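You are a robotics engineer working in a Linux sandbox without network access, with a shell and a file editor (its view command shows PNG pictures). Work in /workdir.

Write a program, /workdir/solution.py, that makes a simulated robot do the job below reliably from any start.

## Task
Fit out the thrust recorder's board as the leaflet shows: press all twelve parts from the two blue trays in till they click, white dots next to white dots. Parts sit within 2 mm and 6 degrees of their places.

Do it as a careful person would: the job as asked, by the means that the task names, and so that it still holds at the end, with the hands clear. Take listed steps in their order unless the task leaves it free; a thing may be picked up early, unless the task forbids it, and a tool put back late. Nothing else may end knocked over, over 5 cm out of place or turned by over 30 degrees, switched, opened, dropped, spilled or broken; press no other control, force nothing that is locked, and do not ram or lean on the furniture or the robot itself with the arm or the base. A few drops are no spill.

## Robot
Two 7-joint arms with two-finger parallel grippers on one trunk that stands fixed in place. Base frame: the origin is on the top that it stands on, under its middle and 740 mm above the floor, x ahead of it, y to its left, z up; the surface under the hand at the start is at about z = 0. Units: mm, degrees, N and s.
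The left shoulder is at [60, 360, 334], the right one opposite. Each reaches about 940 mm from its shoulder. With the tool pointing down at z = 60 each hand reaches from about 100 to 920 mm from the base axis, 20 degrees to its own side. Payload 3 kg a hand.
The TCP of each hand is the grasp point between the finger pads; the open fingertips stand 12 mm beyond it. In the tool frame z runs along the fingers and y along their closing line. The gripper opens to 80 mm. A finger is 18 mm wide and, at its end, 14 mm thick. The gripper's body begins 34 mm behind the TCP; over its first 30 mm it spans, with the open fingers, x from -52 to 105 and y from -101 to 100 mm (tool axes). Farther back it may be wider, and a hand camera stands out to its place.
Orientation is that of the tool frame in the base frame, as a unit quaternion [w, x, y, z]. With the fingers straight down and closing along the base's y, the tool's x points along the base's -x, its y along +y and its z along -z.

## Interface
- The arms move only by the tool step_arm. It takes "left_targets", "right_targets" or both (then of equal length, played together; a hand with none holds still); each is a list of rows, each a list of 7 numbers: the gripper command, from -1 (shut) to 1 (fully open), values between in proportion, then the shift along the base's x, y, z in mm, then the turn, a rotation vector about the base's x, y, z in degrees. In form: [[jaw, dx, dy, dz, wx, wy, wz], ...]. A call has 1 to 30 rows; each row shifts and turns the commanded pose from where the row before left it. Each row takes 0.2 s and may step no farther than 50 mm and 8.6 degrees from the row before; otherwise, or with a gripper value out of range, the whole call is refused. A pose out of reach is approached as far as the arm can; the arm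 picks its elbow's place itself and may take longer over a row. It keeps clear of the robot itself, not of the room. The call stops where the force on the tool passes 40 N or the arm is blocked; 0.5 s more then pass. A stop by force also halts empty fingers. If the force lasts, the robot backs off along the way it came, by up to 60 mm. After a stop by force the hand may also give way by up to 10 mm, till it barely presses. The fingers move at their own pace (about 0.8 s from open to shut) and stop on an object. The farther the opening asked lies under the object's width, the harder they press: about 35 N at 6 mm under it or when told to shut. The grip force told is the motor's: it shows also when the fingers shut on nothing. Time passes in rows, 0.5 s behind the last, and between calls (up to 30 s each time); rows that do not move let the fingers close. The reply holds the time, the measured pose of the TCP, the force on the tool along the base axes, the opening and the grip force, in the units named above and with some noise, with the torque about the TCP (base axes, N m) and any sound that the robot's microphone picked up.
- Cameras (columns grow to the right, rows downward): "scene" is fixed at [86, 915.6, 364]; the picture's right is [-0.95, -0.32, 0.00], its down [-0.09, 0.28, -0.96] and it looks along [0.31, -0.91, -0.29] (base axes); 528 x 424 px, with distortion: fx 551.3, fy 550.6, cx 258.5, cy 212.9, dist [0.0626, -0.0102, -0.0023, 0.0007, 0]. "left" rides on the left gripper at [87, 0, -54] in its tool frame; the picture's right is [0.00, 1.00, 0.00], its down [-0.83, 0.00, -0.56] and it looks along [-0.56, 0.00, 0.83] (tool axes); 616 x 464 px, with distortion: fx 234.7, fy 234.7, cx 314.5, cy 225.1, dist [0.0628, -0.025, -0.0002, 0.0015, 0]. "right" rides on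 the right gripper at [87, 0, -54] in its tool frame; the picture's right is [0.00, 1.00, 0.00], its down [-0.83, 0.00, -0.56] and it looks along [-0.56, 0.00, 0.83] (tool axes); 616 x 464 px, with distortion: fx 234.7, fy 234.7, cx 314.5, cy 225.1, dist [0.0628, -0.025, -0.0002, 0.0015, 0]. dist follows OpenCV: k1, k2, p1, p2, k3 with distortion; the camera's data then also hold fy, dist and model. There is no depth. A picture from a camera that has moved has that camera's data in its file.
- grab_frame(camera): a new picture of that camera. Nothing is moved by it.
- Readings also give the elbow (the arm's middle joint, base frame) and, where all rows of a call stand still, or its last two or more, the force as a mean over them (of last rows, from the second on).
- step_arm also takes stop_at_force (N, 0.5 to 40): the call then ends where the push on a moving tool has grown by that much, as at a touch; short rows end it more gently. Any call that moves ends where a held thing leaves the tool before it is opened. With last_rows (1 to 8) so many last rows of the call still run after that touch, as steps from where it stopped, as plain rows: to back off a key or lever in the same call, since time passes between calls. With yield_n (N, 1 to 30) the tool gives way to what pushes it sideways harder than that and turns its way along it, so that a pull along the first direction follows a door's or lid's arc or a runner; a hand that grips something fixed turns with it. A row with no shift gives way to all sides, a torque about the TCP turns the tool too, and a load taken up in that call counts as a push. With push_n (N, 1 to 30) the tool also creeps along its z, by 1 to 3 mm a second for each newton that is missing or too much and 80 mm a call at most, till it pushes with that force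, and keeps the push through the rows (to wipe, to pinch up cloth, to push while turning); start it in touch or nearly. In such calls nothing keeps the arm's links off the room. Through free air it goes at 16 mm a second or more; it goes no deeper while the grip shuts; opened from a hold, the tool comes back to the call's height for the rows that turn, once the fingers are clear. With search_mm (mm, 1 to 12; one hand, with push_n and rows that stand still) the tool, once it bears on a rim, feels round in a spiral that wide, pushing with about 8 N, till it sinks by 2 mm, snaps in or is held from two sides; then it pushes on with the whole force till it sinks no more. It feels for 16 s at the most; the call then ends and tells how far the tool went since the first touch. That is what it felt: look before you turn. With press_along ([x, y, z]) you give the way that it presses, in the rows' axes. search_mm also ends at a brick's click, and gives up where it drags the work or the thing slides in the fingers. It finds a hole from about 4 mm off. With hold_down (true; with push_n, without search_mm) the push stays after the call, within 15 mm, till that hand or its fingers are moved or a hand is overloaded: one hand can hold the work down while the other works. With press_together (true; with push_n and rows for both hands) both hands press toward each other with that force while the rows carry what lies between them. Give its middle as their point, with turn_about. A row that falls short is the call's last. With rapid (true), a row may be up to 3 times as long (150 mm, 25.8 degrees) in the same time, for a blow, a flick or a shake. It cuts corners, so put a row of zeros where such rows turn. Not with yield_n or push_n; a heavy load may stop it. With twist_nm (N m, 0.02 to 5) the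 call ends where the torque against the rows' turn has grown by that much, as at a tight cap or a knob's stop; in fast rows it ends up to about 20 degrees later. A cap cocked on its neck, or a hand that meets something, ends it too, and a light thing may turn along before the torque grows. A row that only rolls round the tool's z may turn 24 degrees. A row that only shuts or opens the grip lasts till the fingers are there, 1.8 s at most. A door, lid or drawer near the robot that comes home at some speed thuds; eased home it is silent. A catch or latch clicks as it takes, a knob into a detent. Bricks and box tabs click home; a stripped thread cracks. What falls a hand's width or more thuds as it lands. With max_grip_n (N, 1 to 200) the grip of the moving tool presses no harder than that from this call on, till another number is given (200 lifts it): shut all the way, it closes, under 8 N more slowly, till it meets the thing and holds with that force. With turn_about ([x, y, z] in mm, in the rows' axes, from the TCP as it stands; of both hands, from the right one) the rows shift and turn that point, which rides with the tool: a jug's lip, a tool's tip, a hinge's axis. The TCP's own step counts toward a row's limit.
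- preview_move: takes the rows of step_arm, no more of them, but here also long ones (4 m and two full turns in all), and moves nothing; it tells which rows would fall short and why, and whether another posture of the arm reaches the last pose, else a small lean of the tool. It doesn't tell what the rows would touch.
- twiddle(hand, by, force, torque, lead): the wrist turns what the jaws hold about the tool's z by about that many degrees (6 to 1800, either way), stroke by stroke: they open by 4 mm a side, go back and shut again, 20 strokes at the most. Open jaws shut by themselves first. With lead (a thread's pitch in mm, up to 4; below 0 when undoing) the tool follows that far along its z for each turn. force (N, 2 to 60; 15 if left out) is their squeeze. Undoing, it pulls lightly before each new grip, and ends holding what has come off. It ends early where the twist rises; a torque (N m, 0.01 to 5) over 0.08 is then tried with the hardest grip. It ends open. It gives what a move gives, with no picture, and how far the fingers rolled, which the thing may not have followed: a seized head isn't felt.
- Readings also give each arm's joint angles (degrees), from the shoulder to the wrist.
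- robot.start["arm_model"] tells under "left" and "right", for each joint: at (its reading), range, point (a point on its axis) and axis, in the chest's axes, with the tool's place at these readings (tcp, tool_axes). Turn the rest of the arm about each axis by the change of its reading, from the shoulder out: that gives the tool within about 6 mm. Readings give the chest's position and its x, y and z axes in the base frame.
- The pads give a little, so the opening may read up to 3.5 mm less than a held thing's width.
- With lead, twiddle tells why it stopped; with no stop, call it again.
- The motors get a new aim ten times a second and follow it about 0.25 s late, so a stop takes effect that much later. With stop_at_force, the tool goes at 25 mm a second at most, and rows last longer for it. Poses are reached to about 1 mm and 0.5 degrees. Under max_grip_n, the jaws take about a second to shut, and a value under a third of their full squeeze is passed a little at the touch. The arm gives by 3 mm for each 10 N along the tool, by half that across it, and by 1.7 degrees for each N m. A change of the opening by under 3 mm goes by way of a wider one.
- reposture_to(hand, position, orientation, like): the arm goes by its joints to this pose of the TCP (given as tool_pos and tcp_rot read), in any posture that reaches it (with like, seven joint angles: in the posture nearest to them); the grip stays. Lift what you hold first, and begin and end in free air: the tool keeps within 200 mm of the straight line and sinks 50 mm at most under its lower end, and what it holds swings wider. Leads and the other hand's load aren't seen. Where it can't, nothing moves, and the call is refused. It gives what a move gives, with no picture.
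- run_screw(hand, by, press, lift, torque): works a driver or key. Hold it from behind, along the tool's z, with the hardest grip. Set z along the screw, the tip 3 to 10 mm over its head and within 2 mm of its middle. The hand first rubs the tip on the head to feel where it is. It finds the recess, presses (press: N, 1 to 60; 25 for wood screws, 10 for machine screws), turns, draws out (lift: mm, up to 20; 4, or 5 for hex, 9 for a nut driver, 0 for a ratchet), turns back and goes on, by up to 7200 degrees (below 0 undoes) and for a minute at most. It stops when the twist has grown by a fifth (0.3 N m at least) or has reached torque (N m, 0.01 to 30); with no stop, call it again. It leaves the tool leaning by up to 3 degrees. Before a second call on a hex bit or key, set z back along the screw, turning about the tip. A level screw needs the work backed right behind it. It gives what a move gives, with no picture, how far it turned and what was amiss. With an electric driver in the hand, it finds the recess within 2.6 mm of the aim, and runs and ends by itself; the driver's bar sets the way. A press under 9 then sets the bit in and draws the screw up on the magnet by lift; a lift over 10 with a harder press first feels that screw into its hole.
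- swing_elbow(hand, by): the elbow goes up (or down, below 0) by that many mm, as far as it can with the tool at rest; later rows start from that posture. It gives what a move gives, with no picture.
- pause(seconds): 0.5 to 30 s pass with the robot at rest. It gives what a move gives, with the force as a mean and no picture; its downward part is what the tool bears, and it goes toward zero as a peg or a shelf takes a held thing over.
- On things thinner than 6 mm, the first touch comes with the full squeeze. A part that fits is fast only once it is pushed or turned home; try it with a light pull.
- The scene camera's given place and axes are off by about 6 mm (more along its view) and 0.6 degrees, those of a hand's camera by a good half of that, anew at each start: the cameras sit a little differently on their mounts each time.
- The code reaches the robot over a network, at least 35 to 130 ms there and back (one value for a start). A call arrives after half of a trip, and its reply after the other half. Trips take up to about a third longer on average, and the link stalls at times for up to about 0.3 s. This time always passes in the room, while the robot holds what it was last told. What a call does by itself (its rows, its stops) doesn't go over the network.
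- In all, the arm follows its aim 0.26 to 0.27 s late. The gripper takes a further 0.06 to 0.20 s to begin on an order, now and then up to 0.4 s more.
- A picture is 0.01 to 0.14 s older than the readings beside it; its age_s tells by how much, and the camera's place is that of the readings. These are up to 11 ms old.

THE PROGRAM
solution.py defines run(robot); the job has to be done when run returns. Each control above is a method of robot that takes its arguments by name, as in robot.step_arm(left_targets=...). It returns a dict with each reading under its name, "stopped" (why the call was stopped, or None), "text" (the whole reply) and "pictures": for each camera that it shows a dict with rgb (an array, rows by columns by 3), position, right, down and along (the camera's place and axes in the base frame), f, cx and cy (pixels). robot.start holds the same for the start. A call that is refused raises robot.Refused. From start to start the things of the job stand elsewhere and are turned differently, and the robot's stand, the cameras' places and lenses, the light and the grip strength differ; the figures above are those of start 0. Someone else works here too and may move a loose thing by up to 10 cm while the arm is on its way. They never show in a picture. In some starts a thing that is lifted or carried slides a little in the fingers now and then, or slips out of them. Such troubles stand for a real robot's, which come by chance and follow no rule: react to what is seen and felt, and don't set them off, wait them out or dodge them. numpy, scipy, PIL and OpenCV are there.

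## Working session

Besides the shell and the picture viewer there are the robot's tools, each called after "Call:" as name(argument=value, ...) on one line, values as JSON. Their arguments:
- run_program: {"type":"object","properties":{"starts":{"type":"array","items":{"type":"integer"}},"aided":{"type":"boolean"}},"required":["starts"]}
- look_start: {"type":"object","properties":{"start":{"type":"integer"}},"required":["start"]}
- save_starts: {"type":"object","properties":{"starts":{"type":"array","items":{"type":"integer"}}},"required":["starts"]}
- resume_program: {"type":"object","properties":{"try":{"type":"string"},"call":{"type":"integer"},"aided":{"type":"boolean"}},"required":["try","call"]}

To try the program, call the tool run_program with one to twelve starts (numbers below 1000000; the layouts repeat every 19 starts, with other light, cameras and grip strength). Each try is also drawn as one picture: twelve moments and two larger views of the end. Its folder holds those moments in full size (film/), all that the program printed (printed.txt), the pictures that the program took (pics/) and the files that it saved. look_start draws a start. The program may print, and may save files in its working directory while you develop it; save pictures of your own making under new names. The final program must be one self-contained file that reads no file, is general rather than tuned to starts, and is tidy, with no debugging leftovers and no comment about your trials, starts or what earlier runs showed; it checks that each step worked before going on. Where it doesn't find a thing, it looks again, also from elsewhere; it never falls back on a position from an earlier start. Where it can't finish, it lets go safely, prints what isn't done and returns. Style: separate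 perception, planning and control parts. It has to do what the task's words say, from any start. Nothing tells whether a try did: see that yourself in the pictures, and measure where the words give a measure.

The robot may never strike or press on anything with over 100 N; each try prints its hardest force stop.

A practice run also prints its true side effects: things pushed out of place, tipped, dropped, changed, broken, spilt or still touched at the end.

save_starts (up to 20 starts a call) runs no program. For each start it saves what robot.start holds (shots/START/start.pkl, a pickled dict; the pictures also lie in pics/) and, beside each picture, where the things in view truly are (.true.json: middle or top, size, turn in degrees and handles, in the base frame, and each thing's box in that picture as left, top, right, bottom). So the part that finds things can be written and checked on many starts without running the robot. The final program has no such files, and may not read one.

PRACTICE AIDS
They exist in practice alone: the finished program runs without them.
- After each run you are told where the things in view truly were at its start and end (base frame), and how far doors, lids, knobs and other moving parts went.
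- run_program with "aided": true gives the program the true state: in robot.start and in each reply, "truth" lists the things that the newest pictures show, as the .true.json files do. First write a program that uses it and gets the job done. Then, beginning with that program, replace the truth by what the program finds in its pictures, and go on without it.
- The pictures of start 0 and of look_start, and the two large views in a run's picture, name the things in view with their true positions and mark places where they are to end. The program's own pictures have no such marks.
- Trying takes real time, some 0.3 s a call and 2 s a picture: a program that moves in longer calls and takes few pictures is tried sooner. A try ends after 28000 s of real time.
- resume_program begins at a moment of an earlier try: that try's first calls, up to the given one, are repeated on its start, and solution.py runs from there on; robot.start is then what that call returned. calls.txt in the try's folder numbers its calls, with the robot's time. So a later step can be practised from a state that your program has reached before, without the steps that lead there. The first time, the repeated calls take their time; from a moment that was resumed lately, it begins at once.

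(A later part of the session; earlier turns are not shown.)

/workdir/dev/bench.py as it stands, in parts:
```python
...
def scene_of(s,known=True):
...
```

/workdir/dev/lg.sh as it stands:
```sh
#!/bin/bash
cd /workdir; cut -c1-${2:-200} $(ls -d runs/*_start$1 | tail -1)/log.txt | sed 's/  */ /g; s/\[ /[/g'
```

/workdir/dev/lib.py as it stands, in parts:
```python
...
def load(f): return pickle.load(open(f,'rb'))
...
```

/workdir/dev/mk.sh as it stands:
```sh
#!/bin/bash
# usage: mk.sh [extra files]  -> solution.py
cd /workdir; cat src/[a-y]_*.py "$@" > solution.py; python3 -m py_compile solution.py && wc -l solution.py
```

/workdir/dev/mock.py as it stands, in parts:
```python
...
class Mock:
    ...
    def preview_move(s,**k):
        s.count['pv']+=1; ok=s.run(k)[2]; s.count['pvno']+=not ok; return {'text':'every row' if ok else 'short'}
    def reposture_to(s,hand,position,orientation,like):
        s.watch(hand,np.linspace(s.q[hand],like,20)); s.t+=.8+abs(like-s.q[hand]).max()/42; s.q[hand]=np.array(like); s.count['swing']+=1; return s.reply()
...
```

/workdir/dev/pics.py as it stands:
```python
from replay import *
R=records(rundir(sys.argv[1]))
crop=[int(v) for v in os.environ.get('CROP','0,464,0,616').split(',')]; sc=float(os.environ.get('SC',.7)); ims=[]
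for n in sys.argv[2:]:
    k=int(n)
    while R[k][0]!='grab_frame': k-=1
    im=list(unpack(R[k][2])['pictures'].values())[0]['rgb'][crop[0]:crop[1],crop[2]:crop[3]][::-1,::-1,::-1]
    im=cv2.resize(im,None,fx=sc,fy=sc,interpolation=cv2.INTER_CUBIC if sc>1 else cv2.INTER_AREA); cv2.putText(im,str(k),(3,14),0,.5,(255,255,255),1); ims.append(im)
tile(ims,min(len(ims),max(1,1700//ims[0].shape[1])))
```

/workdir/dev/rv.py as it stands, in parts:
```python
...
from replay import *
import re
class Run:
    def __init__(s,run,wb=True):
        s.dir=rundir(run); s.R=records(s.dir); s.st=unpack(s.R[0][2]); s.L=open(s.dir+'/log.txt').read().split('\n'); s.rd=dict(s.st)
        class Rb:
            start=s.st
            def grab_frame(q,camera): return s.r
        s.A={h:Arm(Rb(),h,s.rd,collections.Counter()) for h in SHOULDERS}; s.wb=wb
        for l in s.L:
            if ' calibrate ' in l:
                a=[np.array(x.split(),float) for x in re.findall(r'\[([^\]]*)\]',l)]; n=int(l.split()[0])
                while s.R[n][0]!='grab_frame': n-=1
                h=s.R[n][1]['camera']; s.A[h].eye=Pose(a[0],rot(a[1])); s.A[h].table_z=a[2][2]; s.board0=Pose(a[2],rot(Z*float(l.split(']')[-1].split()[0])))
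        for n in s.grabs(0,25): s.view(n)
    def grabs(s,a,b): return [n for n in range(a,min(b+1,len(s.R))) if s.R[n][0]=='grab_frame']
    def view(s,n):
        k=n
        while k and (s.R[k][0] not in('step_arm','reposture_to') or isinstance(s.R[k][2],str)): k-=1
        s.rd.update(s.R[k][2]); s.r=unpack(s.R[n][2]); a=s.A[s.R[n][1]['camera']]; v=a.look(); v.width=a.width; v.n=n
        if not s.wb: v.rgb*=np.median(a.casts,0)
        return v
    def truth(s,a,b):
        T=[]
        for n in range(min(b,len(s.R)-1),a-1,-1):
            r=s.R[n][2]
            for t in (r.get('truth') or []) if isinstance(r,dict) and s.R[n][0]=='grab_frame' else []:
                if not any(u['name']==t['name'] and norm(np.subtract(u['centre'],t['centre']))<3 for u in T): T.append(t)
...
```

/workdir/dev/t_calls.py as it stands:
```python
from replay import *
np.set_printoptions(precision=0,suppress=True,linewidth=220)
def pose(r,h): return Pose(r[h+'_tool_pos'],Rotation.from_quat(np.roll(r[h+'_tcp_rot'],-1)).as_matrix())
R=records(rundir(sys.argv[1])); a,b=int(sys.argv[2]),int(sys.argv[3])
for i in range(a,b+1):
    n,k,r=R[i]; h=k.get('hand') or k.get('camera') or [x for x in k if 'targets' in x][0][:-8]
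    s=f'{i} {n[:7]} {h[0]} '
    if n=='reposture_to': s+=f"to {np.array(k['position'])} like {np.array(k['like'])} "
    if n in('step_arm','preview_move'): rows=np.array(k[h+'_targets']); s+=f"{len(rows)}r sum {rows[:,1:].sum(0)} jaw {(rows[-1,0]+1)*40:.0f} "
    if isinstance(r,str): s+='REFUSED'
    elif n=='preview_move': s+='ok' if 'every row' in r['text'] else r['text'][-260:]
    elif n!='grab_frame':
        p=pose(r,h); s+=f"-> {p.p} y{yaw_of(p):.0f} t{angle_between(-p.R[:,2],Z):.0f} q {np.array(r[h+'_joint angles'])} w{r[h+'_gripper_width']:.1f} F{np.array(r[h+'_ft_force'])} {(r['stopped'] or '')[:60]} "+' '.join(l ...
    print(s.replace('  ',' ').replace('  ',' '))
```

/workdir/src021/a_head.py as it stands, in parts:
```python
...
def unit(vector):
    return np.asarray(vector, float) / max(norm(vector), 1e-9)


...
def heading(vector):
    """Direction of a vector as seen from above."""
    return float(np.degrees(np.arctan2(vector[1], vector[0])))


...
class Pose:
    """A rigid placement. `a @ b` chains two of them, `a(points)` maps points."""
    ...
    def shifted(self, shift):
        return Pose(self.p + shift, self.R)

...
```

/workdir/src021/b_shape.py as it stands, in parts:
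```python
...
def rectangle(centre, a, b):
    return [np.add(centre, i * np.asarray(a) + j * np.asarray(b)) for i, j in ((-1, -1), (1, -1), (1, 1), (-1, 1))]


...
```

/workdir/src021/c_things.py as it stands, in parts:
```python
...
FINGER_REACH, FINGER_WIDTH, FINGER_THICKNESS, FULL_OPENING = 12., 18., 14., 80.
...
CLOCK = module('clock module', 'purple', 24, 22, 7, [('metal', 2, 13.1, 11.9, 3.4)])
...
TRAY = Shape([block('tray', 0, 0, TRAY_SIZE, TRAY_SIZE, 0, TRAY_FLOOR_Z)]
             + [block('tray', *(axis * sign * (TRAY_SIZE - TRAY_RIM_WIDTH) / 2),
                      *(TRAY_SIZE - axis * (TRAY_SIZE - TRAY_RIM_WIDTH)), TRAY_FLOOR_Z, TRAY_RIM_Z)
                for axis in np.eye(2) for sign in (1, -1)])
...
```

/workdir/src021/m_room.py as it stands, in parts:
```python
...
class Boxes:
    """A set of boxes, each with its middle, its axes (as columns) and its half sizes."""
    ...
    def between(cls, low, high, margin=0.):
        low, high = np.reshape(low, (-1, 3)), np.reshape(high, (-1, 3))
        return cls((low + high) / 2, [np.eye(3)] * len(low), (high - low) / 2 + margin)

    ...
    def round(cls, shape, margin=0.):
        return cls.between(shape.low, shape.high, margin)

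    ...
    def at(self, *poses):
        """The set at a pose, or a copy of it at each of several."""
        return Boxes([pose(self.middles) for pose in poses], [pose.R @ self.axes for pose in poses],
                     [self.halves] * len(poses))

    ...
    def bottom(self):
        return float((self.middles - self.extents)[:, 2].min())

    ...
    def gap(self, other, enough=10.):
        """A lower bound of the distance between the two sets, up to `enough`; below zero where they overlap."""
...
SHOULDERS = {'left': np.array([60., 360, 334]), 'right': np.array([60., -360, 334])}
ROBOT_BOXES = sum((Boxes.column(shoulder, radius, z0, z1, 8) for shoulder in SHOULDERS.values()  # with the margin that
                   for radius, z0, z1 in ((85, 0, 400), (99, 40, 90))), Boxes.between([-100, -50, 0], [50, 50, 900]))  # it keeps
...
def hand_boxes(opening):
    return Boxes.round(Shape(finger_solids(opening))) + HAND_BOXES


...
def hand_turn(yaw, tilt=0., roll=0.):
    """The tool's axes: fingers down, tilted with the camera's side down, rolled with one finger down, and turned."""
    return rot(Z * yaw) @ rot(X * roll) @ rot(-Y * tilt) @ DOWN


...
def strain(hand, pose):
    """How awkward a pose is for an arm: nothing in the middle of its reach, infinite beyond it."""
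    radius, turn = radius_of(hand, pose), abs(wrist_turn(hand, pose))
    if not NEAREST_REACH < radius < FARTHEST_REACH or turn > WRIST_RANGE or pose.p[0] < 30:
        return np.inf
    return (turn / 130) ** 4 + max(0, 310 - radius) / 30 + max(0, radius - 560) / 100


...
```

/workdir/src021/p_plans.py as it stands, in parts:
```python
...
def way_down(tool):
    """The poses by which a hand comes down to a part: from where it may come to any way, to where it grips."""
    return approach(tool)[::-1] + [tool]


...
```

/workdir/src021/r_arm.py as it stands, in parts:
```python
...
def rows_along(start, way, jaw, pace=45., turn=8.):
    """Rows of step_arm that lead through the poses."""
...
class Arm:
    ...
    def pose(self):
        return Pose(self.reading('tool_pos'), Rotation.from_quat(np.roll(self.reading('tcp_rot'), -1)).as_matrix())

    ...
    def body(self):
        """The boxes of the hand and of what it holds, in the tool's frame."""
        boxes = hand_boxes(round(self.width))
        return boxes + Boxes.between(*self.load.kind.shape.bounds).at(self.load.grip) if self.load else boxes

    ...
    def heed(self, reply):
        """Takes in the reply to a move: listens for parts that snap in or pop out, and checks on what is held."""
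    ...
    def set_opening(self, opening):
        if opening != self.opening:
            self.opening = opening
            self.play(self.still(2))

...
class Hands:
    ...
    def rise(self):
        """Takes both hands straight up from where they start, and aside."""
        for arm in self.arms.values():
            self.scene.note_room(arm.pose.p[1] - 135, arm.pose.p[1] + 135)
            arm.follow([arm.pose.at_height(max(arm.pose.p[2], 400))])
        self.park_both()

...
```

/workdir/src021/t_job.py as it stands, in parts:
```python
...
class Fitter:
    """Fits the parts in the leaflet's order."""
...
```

```bash
cd /workdir; for s in 98 107; do echo "#### $s"; dev/lg.sh $s 210 | sed -n '/=====/,$p' | grep -v "stop row\|swing \[" | head -48; done
```

```text
#### 98
 186 ===== CLOCK t=239 cpu=84
 190 recognise 1v clock module [91.4 -42.2 6.8] y-11 up[-0. -0. 1.] low0.5 s5.5 m0.27 TRUE d[0.4 -0.2 0.8] dyaw 1 tilt 0 
 194 REFUSED reposture_to it found no way there; nothing moved
 199 pv right 1: joint 4 at its end ; short by 24.0 mm and 0.0 degrees; another posture of the arm)
 199 try_travel NO right [131.4 -82.5 45.6] y30 t0 
 204 recognise 2v clock module [91.2 -42.3 6.8] y-11 up[-0. -0. 1.] low0.5 s4.3 m0.26 TRUE d[0.2 -0.3 0.8] dyaw 1 tilt 0 
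 209 REFUSED reposture_to it found no way there; nothing moved
 212 pick right [101.9 -44.4 18.7] y-191 t12 in part [10.9 -0. 18.3] open 30 cost 3.2
 213 refit 3v [-0. 0. 0.3 -0.1] s4.3 TRUE d[0.2 -0.3 1. ] dyaw 1 tilt 0 
 219 ease_in short -0.3 off [-0. -0.1 0.3] F [-0.2 -0.1 0.9] 
 221 grip w 20.9/22.0 F [-0.1 0.1 0.2] 
 229 fit_grip [-0. 0.3 -0.1 -0.1 0. -0.2] marks [186, -71] TRUE d[-0.2 0.5 -0.8] dyaw -0 tilt 0 
 233 put_down [370. -266. 11.] 
 233 ===== CLOCK t=315 cpu=93
 236 recognise 1v clock module [370. -264.5 7.8] y-81 up[-0.1 0. 1. ] low0.2 s5.1 m0.20 TRUE d[0. 1.5 -2.2] dyaw 2 tilt 0 
 239 recognise 2v clock module [369.7 -265.3 10. ] y-83 up[-0. -0. 1.] low3.7 s4.3 m0.25 TRUE d[-0.3 0.7 -0. ] dyaw 0 tilt 0 
 242 pick right [369.7 -265.3 21.9] y-263 t0 in part [0. 0. 17.7] open 30 cost 0.0
 243 refit 3v [0.1 -0.1 -0.3 -0.2] s4.6 TRUE d[-0.2 0.6 0.1] dyaw 0 tilt 0 
 245 ease_in short -0.2 off [0.4 -0.4 0.2] F [-1.1 -0.5 0.4] 
 247 grip w 20.9/22.0 F [0.6 0.2 -0.5] 
 254 fit_grip [-0. 0.5 -0.2 -0. -0. -0.1] marks [174, -49] TRUE d[-0.8 0.5 -0. ] dyaw 1 tilt 0 
 254 follow_board True 0.40 [-0.4 0.4 0. 0.1] 
 267 heard: snap
 268 press True h0.2 [336.8 -59.1 37.1] y-263 t0 7.3/-1 5.6/2 5.3/2 3.8/4 3.4/6 2.9/7 2.6/8 0.2/8 0.2/3 side [-0.4 0.2] F [-1. 3.] 
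 271 refit 1v [0.1 0.2 -0. -0.7] s1.7 TRUE d[-0.7 0.6 0.1] dyaw -0 tilt 1 
 271 ===== BUZZER t=365 cpu=101
 277 recognise 1v knob [265.4 -394.1 19.2] y8 up[-0. -0. 1.] low11.9 s4.7 m0.89 TRUE d[-0.6 -0.1 7.2] dyaw 166 tilt 0 
 284 recognise 2v knob [266.2 -393.5 12.6] y-7 up[-0. 0. 1.] low5.3 s2.7 m0.91 TRUE d[0.2 0.5 0.6] dyaw 151 tilt 0 
 284 recognise 2v fuse [268.4 -439.7 9.4] y52 up[-0. -0. 1.] low0.8 s3.9 m0.35 TRUE d[0.4 0.3 0.4] dyaw 179 tilt 0 
 294 recognise 1v buzzer [412. 235.3 14.2] y136 up[-0. -0. 1.] low6.7 s5.2 m0.21 TRUE d[-0. 0.3 2.2] dyaw -0 tilt 0 
 297 recognise 2v buzzer [411.9 235.4 12. ] y136 up[0. -0. 1.] low4.6 s4.6 m0.15 TRUE d[-0.1 0.4 0. ] dyaw 0 tilt 0 
 297 recognise 2v processor [394.7 181.1 10.9] y169 up[-0. -0. 1.] low4.5 s4.2 m0.40 TRUE d[-0.3 0.1 0.9] dyaw -1 tilt 0 (4s)
 303 pick left [408.9 235.3 23. ] y-179 t0 in part [2.1 2.1 18.5] open 22 cost 0.8
 304 refit 3v [0.2 -0.1 -0.4 0.1] s4.9 TRUE d[0.1 0.3 -0.4] dyaw 0 tilt 0 
 310 ease_in short 0.2 off [-0.5 -0.8 -0.2] F [-0.4 0.4 0.2] 
 312 grip w 12.6/14.0 F [0.2 0.1 0.3] 
 319 buzzer_spin 4 TRUE d[0.2 -0.1 0.5] dyaw -4 tilt 0 
 319 fit_grip [-0. 0.3 -0.6 -0.1 -0. -3.3] marks [544, 6] TRUE d[-0.2 0.1 -0.5] dyaw -1 tilt 0 
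 319 follow_board True 0.51 [0.2 0.1 0.3 -0.2] 
 322 buzzer_spin 0 TRUE d[-0.5 0.8 0.4] dyaw -1 tilt 0 
 322 fit_grip [-0. -0.1 0. -0. -0. -0.2] marks [568, 80] TRUE d[0.9 0.1 -0.4] dyaw -1 tilt 0 
 322 follow_board True 0.52 [0.1 0.3 -0.1 0. ] 
 333 heard: snap
 335 press True h0.3 [295.6 -74. 38.2] y-54 t0 7.1/0 6.0/0 5.1/-0 3.9/0 2.0/-0 0.3/0 0.3/3 0.3/4 side [-0. 0.1] F [0. -2.] 
 338 buzzer_spin -11 TRUE d[-0.3 -0.1 0.6] dyaw 10 tilt 0 
 341 ease_in short 0.1 off [0.1 -0.3 -0.1] F [0.8 -0.5 -0.4] 
 343 grip w 12.5/14.0 F [2. 0.9 0.4] 
 347 buzzer_spin -11 TRUE d[-0.3 -0.1 0.6] dyaw 10 tilt 0 
#### 107
 176 ===== CURRENT t=236 cpu=85
 183 pick right [571.1 -312.9 18.5] y-266 t22 in part [-0. -3.4 18.4] open 34 cost 2.3
 184 refit 3v [-0. 0.1 0.2 -0.1] s3.3 TRUE d[-0.2 -0.5 0.6] dyaw 1 tilt 0 
 186 ease_in short -1.0 off [0.8 0.1 0.7] F [-0.6 -0.6 -0.1] 
 188 grip w 25.2/26.0 F [-0.2 -0.1 0.5] 
 191 try_travel NO right [221.2 -110.7 58.9] y3 t22 
 196 fit_grip [-0.1 -0.2 -0.2 -0. -0. -0. ] marks [173, 183] TRUE d[-0.3 0. -0. ] dyaw -0 tilt 0 
 200 put_down [210. 29. 7.] 
 200 ===== CURRENT t=274 cpu=89
 203 recognise 1v current module [209.6 29.8 7.1] y-42 up[-0.2 0. 1. ] low-1.2 s5.1 m0.32 TRUE d[-0.4 0.8 1.1] dyaw -0 tilt 0 
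 206 recognise 2v current module [209.9 29.3 6.4] y-43 up[-0. -0. 1.] low0.1 s3.6 m0.37 TRUE d[-0.1 0.3 0.4] dyaw -1 tilt 0 
 213 pick right [209.9 29.3 17.8] y-223 t0 in part [0. 0. 17.7] open 26 cost 0.0
 214 refit 3v [-0. 0.1 0.1 -0.3] s4.8 TRUE d[-0.1 0.4 0.5] dyaw -1 tilt 0 
 216 ease_in short 0.4 off [-0.4 -0.8 -0.4] F [0.3 0.3 -0.1] 
 218 grip w 16.9/18.0 F [-0.9 -0.4 0.1] 
 225 fit_grip [-0. -0.2 -0.5 -0. 0. 0.1] marks [270, 15] TRUE d[0.3 -0.5 -0.8] dyaw 0 tilt 0 
 225 follow_board True 0.37 [-0.2 0.6 0. 0. ] 
 238 heard: snap
 240 press True h0.3 [402. -61.3 37.5] y-267 t0 6.7/1 6.1/2 4.8/3 4.4/5 3.6/6 3.5/8 3.3/11 0.6/8 0.3/12 0.3/4 side [-0.4 -0. ] F [2. 3.] 
 243 refit 1v [-0.2 0.8 0. -0.3] s1.9 TRUE d[0. -0. 0.1] dyaw -1 tilt 0 
 243 ===== MENU t=329 cpu=97
 253 recognise 1v knob [136.5 -211.9 16.3] y2 up[0. 0. 1.] low9.0 s4.4 m0.22 TRUE d[-0.5 0.1 8.3] dyaw 6 tilt 0 
 256 recognise 2v knob [136.9 -212.4 6.5] y-6 up[-0. -0. 1.] low-0.8 s3.1 m0.47 TRUE d[-0.1 -0.4 -1.5] dyaw -2 tilt 0 
 263 pick left [136.9 -212.4 14.5] y-141 t0 in part [0. 0. 14.6] open 25 cost 0.0
 264 refit 3v [-0.1 0.1 -0.1 0.4] s3.2 TRUE d[-0.2 -0.2 -1. ] dyaw -1 tilt 0 
 266 ease_in short -0.2 off [0.5 0.4 0.2] F [-0.5 -0.3 -0.8] 
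 268 grip w 17.5/17.0 F [-0.6 -0.1 0. ] 
 270 pv left 1: the arm would meet the other arm; short by 7.0 mm and 0.0 degrees; no clear posture from here
 278 fit_grip [0. 0.1 -1.2 0. 0.2 -0.5] marks [0, 0] TRUE d[0. -0.2 -0.9] dyaw -0 tilt 0 
 278 follow_board True 0.41 [0.1 0.3 -0.1 -0.1] 
 299 heard: snap
 300 press True h-0.5 [315. -74. 39.3] y-118 t0 11.9/0 11.0/-0 11.0/-0 9.6/0 8.5/0 8.5/0 7.4/0 6.6/-0 5.1/-0 5.0/1 4.1/0 3.2/0 2.2/0 2.2/-0 1.0/-0 0.6/2 -0.5/2 -0.5/2 side [-0.2 -0.1] F [1. -1.] 
 303 refit 1v [0.4 1.1 0. -5.8] s-0.3 TRUE d[0.2 1.6 1.4] dyaw -111 tilt 0 
 306 follow_board True 0.53 [-0.5 -0.2 -0.1 0. ] 
 306 refit 1v [0.8 0.2 -0. 1.7] s0.9 TRUE d[0.2 0.5 1.5] dyaw -104 tilt 0 
 306 ===== INSPECT
 312 search_board 0.42 [357. -41. 0.] -88 
 319 follow_board True 0.45 [-0.6 1. -0. 0.6] 
 319 follow_board True 0.56 [0.1 -0.1 0.1 -0. ] 
 319 refit 1v [0. 0.4 -0. 0.3] s2.6 TRUE d[-0.1 -0.3 0.1] dyaw -0 tilt 0 
 319 refit 1v [0.2 1.1 -0. -3.1] s0.4 TRUE d[-0.4 1.5 1.7] dyaw -109 tilt 0 
 319 inspect done (5s)
 324 END t=435 cpu=117
```

```bash
cd /workdir; dev/lg.sh 104 190 | sed -n '/=====/,$p' | grep -v "stop row\|swing \[" | head -60; ls runs/021_start104 runs/021_start104/film; ls shots | tr '\n' ' '; cat dev/t_9c.py
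```

```text
 130 ===== CLOCK t=170 cpu=60
 135 recognise 1v clock module [155.6 301.7 6.7] y87 up[-0. 0. 1.] low0.4 s5.5 m0.31 TRUE d[-0.4 0.7 0.7] dyaw 0 tilt 0 
 141 recognise 2v clock module [155.7 301.5 6.5] y87 up[-0. -0. 1.] low0.2 s4.9 m0.30 TRUE d[-0.3 0.5 0.5] dyaw 0 tilt 0 
 150 pv left 2: the arm would meet the robot's body; short by 5.0 mm and 0.0 degrees; another posture of the arm)
 150 try_travel NO left [172.2 251.6 77.7] y0 t51 
 157 pv right 2: the arm would meet the robot's body; short by 3.0 mm and 0.0 degrees; another posture of the arm)
 157 try_travel NO right [172.2 251.6 77.7] y0 t51 
 163 pv left 2: the arm would meet the robot's body; short by 4.0 mm and 0.0 degrees; another posture of the arm)
 163 try_travel NO left [206.9 311.5 77.7] y-60 t51 
 168 pv left 2: the arm would meet the robot's body; short by 4.0 mm and 0.0 degrees; another posture of the arm)
 168 try_travel NO left [172.2 251.6 77.7] y0 t51 
 175 drag right [161.2 249.6 38.2] y0 t51 [19.8 -19.8 0. ]
 176 refit 3v [0.1 0. 0. 0.2] s5.2 TRUE d[-0.2 0.6 0.5] dyaw 0 tilt 0 
 178 !!! SETBACK in ease_in the right hand did not get where it was sent (out of reach)
 185 make_safe done 
 218 follow_board True 0.38 [0.7 0.3 -0. -0.2] 
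 218 note_all leaflet [464. 74. 0.] trays [[315.0, 295.0], [315.0, -215.0]]
 rela[456, -254] ampl[238, -196] ampl[211, 145] curr[168, -28] ampl[314, 353] fuse[193, -256] ampl[340, -343] knob[313, -173] cloc[157, 299] proc[394, 266] disp[142, 187] knob[252, 337]
 218 ===== CLOCK t=311 cpu=102
 226 recognise 1v clock module [155.4 301.4 6.9] y87 up[-0. 0. 1.] low0.6 s5.5 m0.29 TRUE d[-0.6 0.4 0.9] dyaw 0 tilt 0 
 232 recognise 2v clock module [155.4 301.4 6.8] y87 up[-0. -0. 1.] low0.6 s4.7 m0.30 TRUE d[-0.6 0.4 0.8] dyaw 0 tilt 0 
 240 pv left 2: the arm would meet the robot's body; short by 3.0 mm and 0.0 degrees; another posture of the arm)
 240 try_travel NO left [206.7 311.4 77.8] y-60 t51 
 245 pv left 2: the arm would meet the robot's body; short by 7.0 mm and 0.0 degrees; another posture of the arm)
 245 try_travel NO left [172. 251.5 77.8] y0 t51 
 252 drag right [161. 249.5 38.3] y0 t51 [19.8 -19.8 0. ]
 253 refit 3v [0.2 0.1 0.2 0.1] s5.0 TRUE d[-0.3 0.5 0.8] dyaw 0 tilt 0 
 255 !!! SETBACK in ease_in the right hand did not get where it was sent (out of reach)
 258 !!! SETBACK in try_travel the right hand did not get where it was sent (out of reach)
 265 make_safe done 
 298 follow_board True 0.37 [-0.3 -0.6 -0. 0.1] 
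 298 note_all leaflet [462. 74. 0.] trays [[315.0, 294.0], [315.0, -215.0]]
 rela[456, -255] ampl[238, -195] ampl[211, 144] curr[168, -28] ampl[314, 353] proc[392, 266] ampl[340, -343] fuse[193, -256] cloc[158, 299] knob[312, -172] disp[144, 186] knob[252, 336]
 298 ===== CLOCK t=425 cpu=137
 306 recognise 1v clock module [155.8 301.5 6.8] y87 up[-0. 0. 1.] low0.5 s5.5 m0.24 TRUE d[-0.2 0.5 0.8] dyaw 0 tilt 0 
 312 recognise 2v clock module [155.7 301.6 6.5] y88 up[-0. -0. 1.] low0.3 s4.6 m0.28 TRUE d[-0.3 0.6 0.5] dyaw 1 tilt 0 
 321 pv left 3: the arm would meet the robot's body; short by 16.0 mm and 0.0 degrees; another posture of the arm)
 321 try_travel NO left [207. 311.5 77.7] y-60 t51 
 326 pv left 2: the arm would meet the robot's body; short by 3.0 mm and 0.0 degrees; another posture of the arm)
 326 try_travel NO left [172.3 251.6 77.7] y0 t51 
 333 drag right [161.2 249.7 38.3] y0 t51 [19.8 -19.8 0. ]
 334 refit 3v [0.1 0. 0.1 0. ] s5.3 TRUE d[-0.1 0.6 0.5] dyaw 1 tilt 0 
 336 !!! SETBACK in ease_in the right hand did not get where it was sent (out of reach)
 343 make_safe done 
 381 follow_board True 0.46 [0. 0.3 -0. 0. ] 
 381 note_all leaflet [462. 74. 0.] trays [[315.0, 295.0], [315.0, -215.0]]
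 rela[456, -255] ampl[238, -195] ampl[211, 144] curr[168, -28] ampl[314, 353] proc[392, 266] fuse[193, -256] ampl[340, -343] knob[312, -172] cloc[157, 299] disp[142, 186] knob[252, 336]
 381 ===== CLOCK t=552 cpu=178
 389 recognise 1v clock module [155.9 301.6 7.6] y87 up[-0. 0. 1.] low1.3 s5.4 m0.23 TRUE d[-0.1 0.6 1.6] dyaw 0 tilt 0 
 395 recognise 2v clock module [155.6 301.6 6.5] y87 up[-0. -0. 1.] low0.3 s4.8 m0.28 TRUE d[-0.4 0.6 0.5] dyaw 0 tilt 0 
 403 pv left 2: the arm would meet the robot's body; short by 3.0 mm and 0.0 degrees; another posture of the arm)
 403 try_travel NO left [206.8 311.5 77.7] y-60 t51 
 408 pv left 2: the arm would meet the robot's body; short by 5.0 mm and 0.0 degrees; another posture of the arm)
 408 try_travel NO left [172.1 251.6 77.7] y0 t51 
 410 CAPPED
 410 END t=621 cpu=202
runs/021_start104:
calls.txt
film
film.png
log.txt
pics
printed.txt
rec.pkl
solution.py

runs/021_start104/film:
00_0s.png
01_33s.png
02_59s.png
03_91s.png
04_114s.png
05_153s.png
06_209s.png
07_273s.png
08_350s.png
09_416s.png
10_520s.png
11_621s.png
0 1 10 11 12 13 14 15 16 17 18 2 3 4 5 6 7 8 9 from bench import *
n=int(sys.argv[1]); K=KN[sys.argv[2]]
sc,T=scene_of(n); part=[p for p in sc.parts if p.kind is K][0]; obs=sc.obstacles(part); floor=Boxes.between(TRAY.low[:1],TRAY.high[:1]).at(*sc.trays); R=[]
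top=part.pose(K.shape.corners)[:,2].max(); mid=np.r_[part.pose(K.body.mean(0))[:2],top]
for yaw,tilt,roll,f in itertools.product(range(-180,180,10),(-50,-45,-40,-33,-25,0,12,20,25,28),(0,12,-12,25,-25),(47,-47)):
    turn=hand_turn(yaw,tilt,roll); tips=rectangle(FINGER_REACH*Z+f*Y,FINGER_WIDTH/2*X,FINGER_THICKNESS/2*Y)@turn.T
    tool=Pose(mid-tips[tips[:,2]<tips[:,2].min()+1].mean(0),turn); b=hand_boxes(80).at(tool)
    r=[b.gap(ROBOT_BOXES,30),b.gap(sc.small+floor),b.bottom(),b.gap(obs)]
    R.append((min(r),yaw,tilt,roll,f,np.round(r,1),[round(strain(h,tool),1) for h in SHOULDERS]))
for r in sorted(R,key=first,reverse=True)[:14]: print(*r[1:])
```

View /workdir/runs/021_start104/film/05_153s.png

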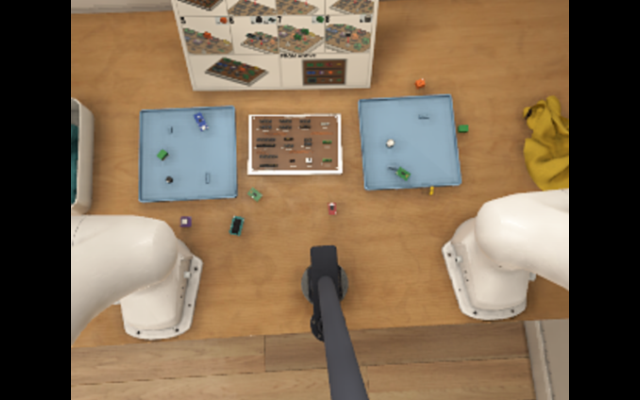

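```bash
cd /workdir/dev; export OMP_NUM_THREADS=1; python3 t_calls.py 104 146 179 | cut -c1-330; cat bench.py | head -50; CROP=0,464,0,616 SC=.9 python3 pics.py 104 135 141 176
```

```text
146 preview r 1r sum [ 0. -1. 0. 0. 0. 0.] jaw 0 ok
147 step_ar r 3r sum [ 0. -1. 0. 0. 0. 0.] jaw 0 -> [ 351. -350. 660.] y0 t0 q [ 2. -36. -0. 102. -0. 113. 2.] w0.1 F[-0. 0. -0.] 
148 step_ar l 2r sum [0. 0. 0. 0. 0. 0.] jaw 80 -> [351. 350. 660.] y-0 t0 q [ 3. -36. -0. 102. -1. 113. 2.] w79.6 F[-0. 1. -0.] 
149 repostu l to [222. 236. 110.] like [ 30. 1. -11. 162. 24. 67. -6.] -> [223. 236. 110.] y-0 t51 q [ 26. 1. -7. 162. 24. 67. -6.] w79.6 F[0. 0. 1.] 
150 preview l 3r sum [-62. 14. -72. -0. 0. 0.] jaw 80 left hand would fall short: row 2, 3 (row 2: the arm would meet the robot's body; short by 5.0 mm and 0.0 degrees; another posture of the arm reaches the last pose)
151 repostu l to [350. 350. 660.] like [ 2. -36. -0. 102. -0. 113. 2.] -> [350. 350. 660.] y0 t0 q [ 2. -36. -0. 102. -0. 113. 2.] w79.6 F[-0. 1. 0.] 
152 preview l 1r sum [-0. 0. -0. -0. 0. 0.] jaw 80 ok
153 step_ar l 3r sum [-0. 0. -0. -0. 0. 0.] jaw 80 -> [349. 350. 659.] y-0 t0 q [ 2. -36. -0. 102. -0. 114. 2.] w79.6 F[0. 0. 0.] 
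154 step_ar r 2r sum [0. 0. 0. 0. 0. 0.] jaw 80 -> [ 351. -350. 660.] y0 t0 q [ 2. -36. -0. 102. -0. 113. 2.] w79.9 F[ 0. -0. 1.] 
155 repostu r to [464. -1. 444.] like [30. 7. 6. 92. 16. 98. 30.] -> [465. -0. 444.] y4 t24 q [26. 7. 10. 92. 16. 98. 30.] w79.9 F[-0. 1. 0.] 
156 repostu r to [197. 256. 110.] like [57. 49. 11. 82. 33. 82. 58.] -> [197. 256. 110.] y-0 t51 q [58. 49. 11. 82. 33. 83. 58.] w79.9 F[ 0. 0. -0.] 
157 preview r 3r sum [-36. -6. -72. -0. -0. 0.] jaw 80 right hand would fall short: row 2 (row 2: the arm would meet the robot's body; short by 3.0 mm and 0.0 degrees; another posture of the arm reaches the last pose)
158 repostu r to [464. -2. 445.] like [30. 7. 5. 92. 17. 98. 30.] -> [465. -2. 445.] y4 t24 q [30. 7. 4. 92. 17. 98. 30.] w79.9 F[ 1. 0. -0.] 
159 repostu r to [ 350. -350. 660.] like [ 2. -36. -0. 102. 0. 113. 2.] -> [ 350. -350. 660.] y0 t0 q [ 2. -36. -0. 102. 0. 113. 2.] w79.9 F[ 0. 0. -1.] 
160 preview r 1r sum [ 0. 0. 0. -0. 0. 0.] jaw 80 ok
161 step_ar r 3r sum [ 0. 0. 0. -0. 0. 0.] jaw 80 -> [ 350. -350. 660.] y0 t0 q [ 2. -36. 0. 102. -0. 113. 2.] w79.9 F[0. 0. 0.] 
162 repostu l to [216. 288. 110.] like [-55. 43. 87. 162. -52. 92. 36.] -> [216. 287. 110.] y-60 t51 q [-54. 41. 87. 162. -51. 90. 35.] w79.6 F[0. 0. 1.] 
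163 preview l 3r sum [-13. 35. -72. -0. -0. -0.] jaw 80 left hand would fall short: row 2, 3 (row 2: the arm would meet the robot's body; short by 4.0 mm and 0.0 degrees; another posture of the arm reaches the last pose)
164 repostu l to [350. 350. 660.] like [ 2. -36. -0. 102. -0. 113. 2.] -> [350. 350. 660.] y0 t0 q [ 2. -36. -0. 102. 0. 113. 2.] w79.6 F[ 0. 0. -1.] 
165 preview l 1r sum [ 0. -0. -0. 0. 0. -0.] jaw 80 ok
166 step_ar l 3r sum [ 0. -0. -0. 0. 0. -0.] jaw 80 -> [350. 349. 660.] y0 t0 q [ 2. -36. 0. 102. 0. 113. 2.] w79.6 F[-1. -0. -0.] 
167 repostu l to [222. 236. 110.] like [ 30. 1. -11. 162. 24. 67. -6.] -> [222. 236. 110.] y-0 t51 q [ 25. 1. -6. 162. 24. 67. -6.] w79.6 F[-0. 0. -0.] 
168 preview l 3r sum [-61. 13. -72. 0. -0. 0.] jaw 80 left hand would fall short: row 2, 3 (row 2: the arm would meet the robot's body; short by 4.0 mm and 0.0 degrees; another posture of the arm reaches the last pose)
169 repostu l to [350. 350. 660.] like [ 2. -36. -0. 102. -0. 113. 2.] -> [350. 350. 660.] y0 t0 q [ 2. -36. -0. 102. -0. 113. 2.] w79.6 F[0. 0. 1.] 
170 preview l 1r sum [ 0. -0. -0. 0. 0. 0.] jaw 80 ok
171 step_ar l 3r sum [ 0. -0. -0. 0. 0. 0.] jaw 80 -> [351. 350. 660.] y-0 t0 q [ 2. -35. -0. 102. -0. 114. 2.] w79.6 F[ 0. -1. 0.] 
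172 repostu r to [464. -1. 444.] like [30. 7. 6. 92. 16. 98. 30.] -> [464. -2. 444.] y4 t24 q [24. 7. 11. 92. 16. 98. 30.] w79.9 F[ 0. 1. -0.] 
173 repostu r to [197. 256. 110.] like [57. 49. 11. 82. 33. 82. 58.] -> [197. 256. 110.] y-0 t51 q [58. 49. 11. 82. 33. 82. 58.] w79.9 F[ 1. 0. -0.] 
174 preview r 3r sum [-36. -6. -72. 0. 0. 0.] jaw 80 ok
175 step_ar r 3r sum [-25. -5. -32. 0. 0. 0.] jaw 80 -> [172. 252. 78.] y-0 t51 q [59. 50. 12. 86. 34. 77. 57.] w79.9 F[-0. 0. -1.] 
176 grab_fr r 
177 step_ar r 4r sum [-11. -2. -31. -0. 0. 0.] jaw 80 -> [163. 249. 56.] y1 t51 q [59. 52. 12. 86. 33. 76. 56.] w79.9 F[-0. 0. 0.] 
178 step_ar r 2r sum [-1. 0. -8. 0. -0. -0.] jaw 80 -> [163. 249. 56.] y0 t51 q [59. 52. 12. 86. 33. 76. 56.] w79.9 F[0. 0. 0.] 
179 step_ar r 6r sum [11. 2. 39. 0. 0. 0.] jaw 80 -> [173. 251. 95.] y1 t51 q [58. 49. 12. 86. 33. 79. 58.] w79.9 F[ 1. -0. 0.] 
from lib import *
def things(s):
    T=[]
    for f in glob.glob(f'/workdir/shots/{s}/pics/*.true.json'):
        j=json.load(open(f)); j=j if isinstance(j,list) else j.get('things') or list(j.values())[0]
        for t in j:
            if not any(u['name']==t['name'] and norm(np.subtract(u['centre'],t['centre']))<3 for u in T): T.append(t)
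    return T
def scene_of(s,known=True):
    T=things(s); sc=Scene(); get=lambda w:[t for t in T if w in t['name']]
    b=get('carrier')[0]; sc.board=Pose([*b['centre'][:2],0],rot(Z*b['yaw']))
    l=get('leaflet')[0]; R=rot(Z*(l['yaw']+90)); sc.leaflet=Pose(np.r_[l['centre'][:2],0]-R@X*96.5,R)
    sc.note_room(sc.leaflet.p[1]-735,sc.leaflet.p[1]+700); sc.standing=(Boxes.round(LEAFLET,4).at(sc.leaflet@LEAFLET_LEAN)+Boxes.between([LEAFLET_DEPTH+15,-2000,0],[600,2000,2000]).at(sc.leaflet))
    tr=[t['centre'] for t in get(' tray')]
    if len(tr)==1: tr.append([365,tr[0][1]+510])
    sc.trays=[Pose([*c[:2],0]) for c in tr]
    for t in sc.trays: sc.small+=Boxes.between(TRAY.low[1:],TRAY.high[1:],.3).at(t)
    for t in T:
        w=t['name'].split()
        if len(w)>1 and w[1] in KN and 'tray' not in w:
            k=KN[w[1]]; R=rot(Z*t['yaw'])
            if t['tilt']>170: R=R@rot(X*180)
            elif t['tilt']>45: R=R@(rot(Y*90) if k is FUSE and t['foot_top_z'][1]>15 else rot(X*(90 if s%2 else -90)))
            p=Pose(t['centre']-R@k.shape.middle,R); p=p.shifted(Z*(sc.floor_at(np.array(t['centre']))-lowest(k,p)))
            part=Part((k,),p.p); part.identify(k,p,[]); sc.parts.append(part)
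        elif t.get('size') and not any(x in t['name'] for x in('carrier','leaflet',' tray')):
            sc.standing+=Boxes([[0,0,0]],np.eye(3),np.array(t['size'])/2+5).at(Pose(t['centre'],rot(Z*t['yaw'])))
    return sc,T
if __name__=='__main__':
  for s in range(int(sys.argv[1]),int(sys.argv[2])):
    sc,T=scene_of(s); out=[]
    for sock in SOCKETS:
        P=[p for p in sc.parts if p.kind is sock.kind]
        if not P: out.append(sock.label+':missing'); continue
        part=P[0]; up=upper_side(part.kind,part.pose)[2]>.7
        pl=(direct_plans(sc,part,sock,'left') if up else handover_plans(sc,part,sock))
        w='%s%s'%(sock.label,part.place[:2].round().astype(int).tolist())
        if pl:
            if pl[0][1].cost>2.5 or len(pl)<2: out.append('%s %s%d c%.1f'%(w,'d' if up else 'h',len(pl),pl[0][1].cost))
        else:
            pl=move_plans(sc,part)
            out.append('%s MOVE%d c%.1f'%(w,len(pl),pl[0][1].cost) if pl else '%s DRAG%d'%(w,len(list(drag_plans(sc,part)))))
        sc.parts.remove(part); sc.seated.append(sock)
    print(s,' | '.join(out),flush=True)
```

View /workdir/dev/v.png

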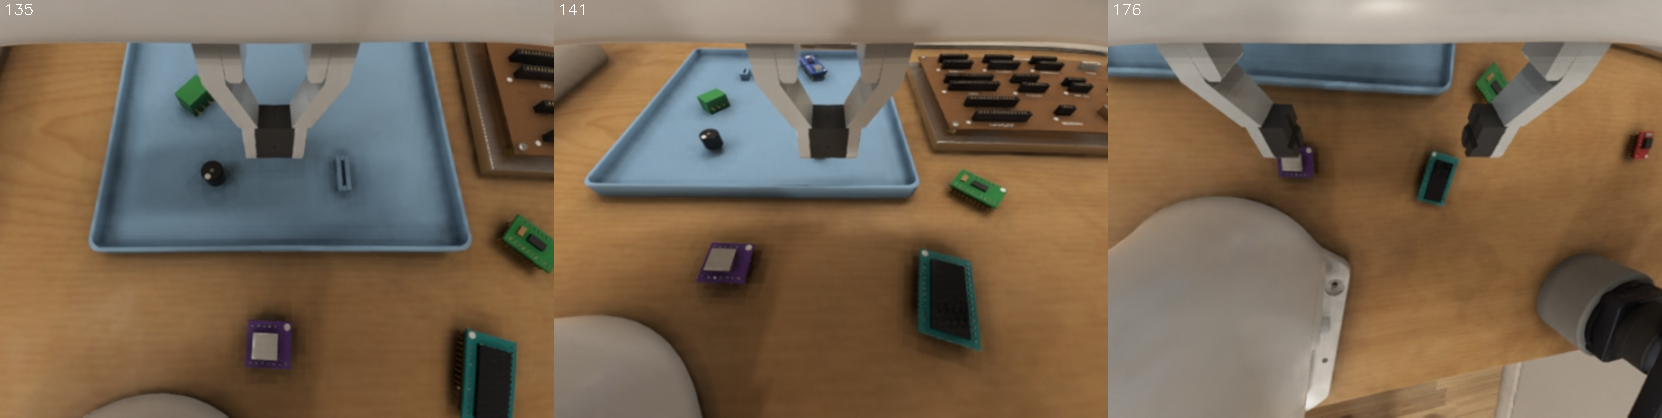

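```bash
cd /workdir/dev; export OMP_NUM_THREADS=1; cat > t_9d.py <<'E'
from bench import *
K=CLOCK
sc,T=scene_of(9); part=[p for p in sc.parts if p.kind is K][0]; print(part.pose.p,heading(part.pose.R[:,0]),[t.p for t in sc.trays])
sc.trays=[Pose([315,295,0])]; rim=Boxes.between(TRAY.low,TRAY.high,.3).at(*sc.trays); R=[]
top=part.pose(K.shape.corners)[:,2].max(); mid=np.r_[part.pose(K.body.mean(0))[:2],top]
for yaw,tilt,roll,f in itertools.product(range(-180,180,15),(-62,-56,-50,-45,-35,-25,0,15,25),(0,12,-12,25,-25),(0,1,-1)):
    turn,half=hand_turn(yaw,tilt,roll),FINGER_THICKNESS/(1+abs(f))
    tips=rectangle(FINGER_REACH*Z+f*(40+half)*Y,FINGER_WIDTH/2*X,half*Y)@turn.T
    if f*turn[2,1]>=.01: continue
    tool=Pose(mid-tips[tips[:,2]<tips[:,2].min()+1].mean(0),turn); b=hand_boxes(80*abs(f)).at(tool)
    r=[min(hand_boxes(80*abs(f)).at(p).gap(ROBOT_BOXES,30) for p in way_down(tool)),b.gap(rim),b.bottom()]
    if r[0]>-14 and min(r[1:])>0: R.append((r[0],yaw,tilt,roll,f,np.round(r,1).tolist(),[round(strain(h,tool),1) for h in SHOULDERS],tool.p.round(1).tolist()))
R.sort(key=first,reverse=True); print(len(R))
for r in R[:25]: print(*r[1:7])
print(collections.Counter((r[2],r[4]) for r in R if r[6][1]<99))
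json.dump([(*r[1:5],r[5],r[7]) for r in R if r[6][1]<99],open('c9.json','w'))
E
python3 t_9d.py
```

```text
[156. 301.   0.] 87.0 [array([ 315., -215.,    0.]), array([315., 295.,   0.])]
84
-60 -56 12 -1 [2.4, 4.5, 8.8] [0.9, inf]
-45 -62 -12 1 [2.2, 0.3, 2.3] [0.6, inf]
-30 -56 25 -1 [1.8, 10.0, 3.1] [0.9, 2.6]
-30 -56 12 -1 [1.8, 4.5, 8.8] [0.9, 2.9]
-30 -56 -12 1 [1.8, 1.8, 8.8] [0.9, 2.6]
-45 -56 12 -1 [1.8, 4.5, 8.8] [0.8, inf]
0 -56 -12 1 [1.8, 2.9, 8.8] [1.2, 2.2]
-15 -56 25 -1 [1.3, 1.6, 3.1] [1.0, 2.4]
-45 -56 0 1 [0.5, 6.2, 1.5] [1.0, inf]
-45 -56 -12 1 [0.5, 4.7, 8.8] [1.0, inf]
-45 -56 25 -1 [0.5, 10.0, 3.1] [1.0, inf]
0 -50 -12 1 [0.5, 7.7, 12.5] [1.7, 2.1]
-60 -50 12 -1 [0.1, 8.0, 12.5] [1.4, inf]
15 -56 -12 1 [-0.5, 4.5, 8.8] [1.7, 2.2]
-45 -50 0 -1 [-1.0, 3.9, 8.2] [1.1, inf]
0 -50 0 1 [-1.1, 3.9, 8.2] [1.5, 1.9]
-60 -50 0 -1 [-1.2, 0.0, 8.2] [1.2, inf]
-60 -45 0 -1 [-2.1, 2.2, 12.5] [1.6, inf]
0 -45 0 1 [-2.2, 8.0, 12.5] [1.9, 1.9]
-15 -56 12 -1 [-2.5, 4.5, 8.8] [1.0, 2.7]
-75 -50 12 -1 [-2.5, 1.1, 12.5] [1.7, inf]
-60 -35 0 -1 [-2.7, 8.2, 12.5] [inf, inf]
0 -35 0 1 [-4.0, 10.0, 12.5] [inf, 1.8]
-75 -56 0 0 [-4.1, 7.3, 1.5] [1.5, 2.2]
-45 -45 0 -1 [-4.2, 5.7, 12.5] [1.5, inf]
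Counter({(25, -1): 10, (25, 1): 8, (-50, 1): 7, (-56, -1): 5, (-50, 0): 5, (-56, 1): 4, (-45, 1): 4, (-50, -1): 3, (-35, 1): 2, (-56, 0): 2, (25, 0): 2, (-45, 0): 1, (-25, 1): 1, (15, 1): 1, (-25, 0): 1})
```

```bash
cd /workdir; export OMP_NUM_THREADS=1; sed -i 's/for r in R if r\[6\]\[1\]<99\],open/for r in R],open/; s/r\[5\],r\[7\])/r[5],r[7],r[6])/' dev/t_9d.py; (cd dev; python3 t_9d.py >/dev/null); python3 - <<'E'
import json
C=json.load(open('/workdir/dev/c9.json'))
C=[(c[0],c[1],c[2],c[3],c[4][0],c[5],[min(99,s) for s in c[6]]) for c in C]
open('/workdir/dev/z_probe9.py','w').write('''
C=%r
import re
def run(robot):
    f=Fitter(robot); H=f.hands; H.rise(); out=open('probe.txt','w')
    def go(h,p,yaw,tilt,roll,like):
        q=np.roll(Rotation.from_matrix(hand_turn(yaw,tilt,roll)).as_quat(),1)
        H.arms[h].heed(robot.reposture_to(hand=h,position=p,orientation=q.tolist(),like=like))
    for h in ('right','left'):
        a=H.arms[h]
        if h=='right':
            go(h,[464,-1,444],4,-24,0,[30,7,6,92,16,98,30]); go(h,[215,230,130],0,-50,-12,[57,49,11,82,33,82,58])
        else:
            b=H.arms['right']; go('right',[464,-1,444],4,-24,0,[30,7,6,92,16,98,30]); go('right',[350,-350,660],0,0,0,[2,-36,0,102,0,113,2])
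            go(h,[230,280,130],-45,-55,12,[-45,33,70,160,-42,92,36])
        for yaw,tilt,roll,fi,gap,p,st in C:
            if st[h=='right']>50 and (h=='left' or tilt>0): continue
            a.set_opening(80*abs(fi)); tool=Pose(p,hand_turn(yaw,tilt,roll)); away=unit((np.array([156,301,0])-SHOULDERS['left'])*[1,1,0]); res=[]
            for up in (0,8,17):
                way=[tool.shifted(40*away+70*Z)]+[tool.shifted(up*Z+s*away) for s in range(14,-15,-1)]
                rows=rows_along(a.pose,way,a.jaw,1e4,1e4)
                t=robot.preview_move(**{h+'_targets':rows})['text']
                m=re.search(r'\\(row (\\d+): ([^;]*);',t)
                res.append('ok' if not m else '%%d%%s'%%(int(m.group(1))-17,'' if 'body' in m.group(2) else '('+m.group(2)[:22]+')'))
            print(h,yaw,tilt,roll,fi,'model',gap,'true',*res,file=out,flush=True)
'''%C)
E
dev/mk.sh dev/z_probe9.py
```

```text
2777 solution.py
```

Call:
run_program(starts=[104], aided=true)

```text
start 104: the program ran to its end; ended at 121 s after 459 calls; force stops 0; side effects: none; picture: runs/022_start104/film.png
truly, at the start (base frame, mm): recorder carrier board middle [324.0, 49.0, 18.0], turned -92.0 degrees; blue processor module middle [389.0, 264.0, 10.0], turned 24.0 degrees; green amplifier module middle [210.0, 145.0, 5.0], turned 47.0 degrees; green amplifier module middle [238.0, -195.0, 9.0], turned -129.0 degrees; red current module middle [167.0, -28.0, 6.0], turned 2.0 degrees; purple clock module middle [156.0, 301.0, 6.0], turned 87.0 degrees; teal display module middle [140.0, 188.0, 6.0], turned 164.0 degrees; orange relay middle [455.0, -254.0, 10.0], turned 107.0 degrees; black buzzer middle [253.0, 336.0, 12.0], turned -71.0 degrees; yellow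 fuse middle [195.0, -255.0, 9.0], turned -14.0 degrees; green terminal plug middle [337.0, -344.0, 6.0], turned 88.0 degrees; green terminal plug middle [312.0, 351.0, 10.0], turned 139.0 degrees; silver menu knob middle [312.0, -172.0, 12.0], turned -167.0 degrees; thrust recorder leaflet middle [558.0, 70.0, 133.0], turned -92.0 degrees; yellow duster middle [291.0, -544.0, 17.0]; blue parts tray middle [315.0, -215.0, 7.0], turned -90.0 degrees
truly, at the end (base frame, mm): recorder carrier board middle [324.0, 49.0, 18.0], turned -92.0 degrees; blue processor module middle [389.0, 264.0, 10.0], turned 24.0 degrees; green amplifier module middle [210.0, 145.0, 5.0], turned 47.0 degrees; green amplifier module middle [238.0, -195.0, 9.0], turned -129.0 degrees; red current module middle [167.0, -28.0, 6.0], turned 2.0 degrees; purple clock module middle [156.0, 301.0, 6.0], turned 87.0 degrees; teal display module middle [140.0, 188.0, 6.0], turned 164.0 degrees; orange relay middle [455.0, -254.0, 10.0], turned 107.0 degrees; black buzzer middle [253.0, 336.0, 12.0], turned -71.0 degrees; yellow fuse middle [195.0, -255.0, 9.0], turned -14.0 degrees; green terminal plug middle [337.0, -344.0, 6.0], turned 88.0 degrees; silver menu knob middle [312.0, -172.0, 12.0], turned -167.0 degrees; blue module tray middle [315.0, 295.0, 7.0], turned -90.0 degrees; teal junior t-shirt middle [316.0, 599.0, 38.0]; white laundry tub middle [310.0, 610.0, 35.0], turned 0.0 degrees; thrust recorder leaflet middle [558.0, 70.0, 133.0], turned -92.0 degrees
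```

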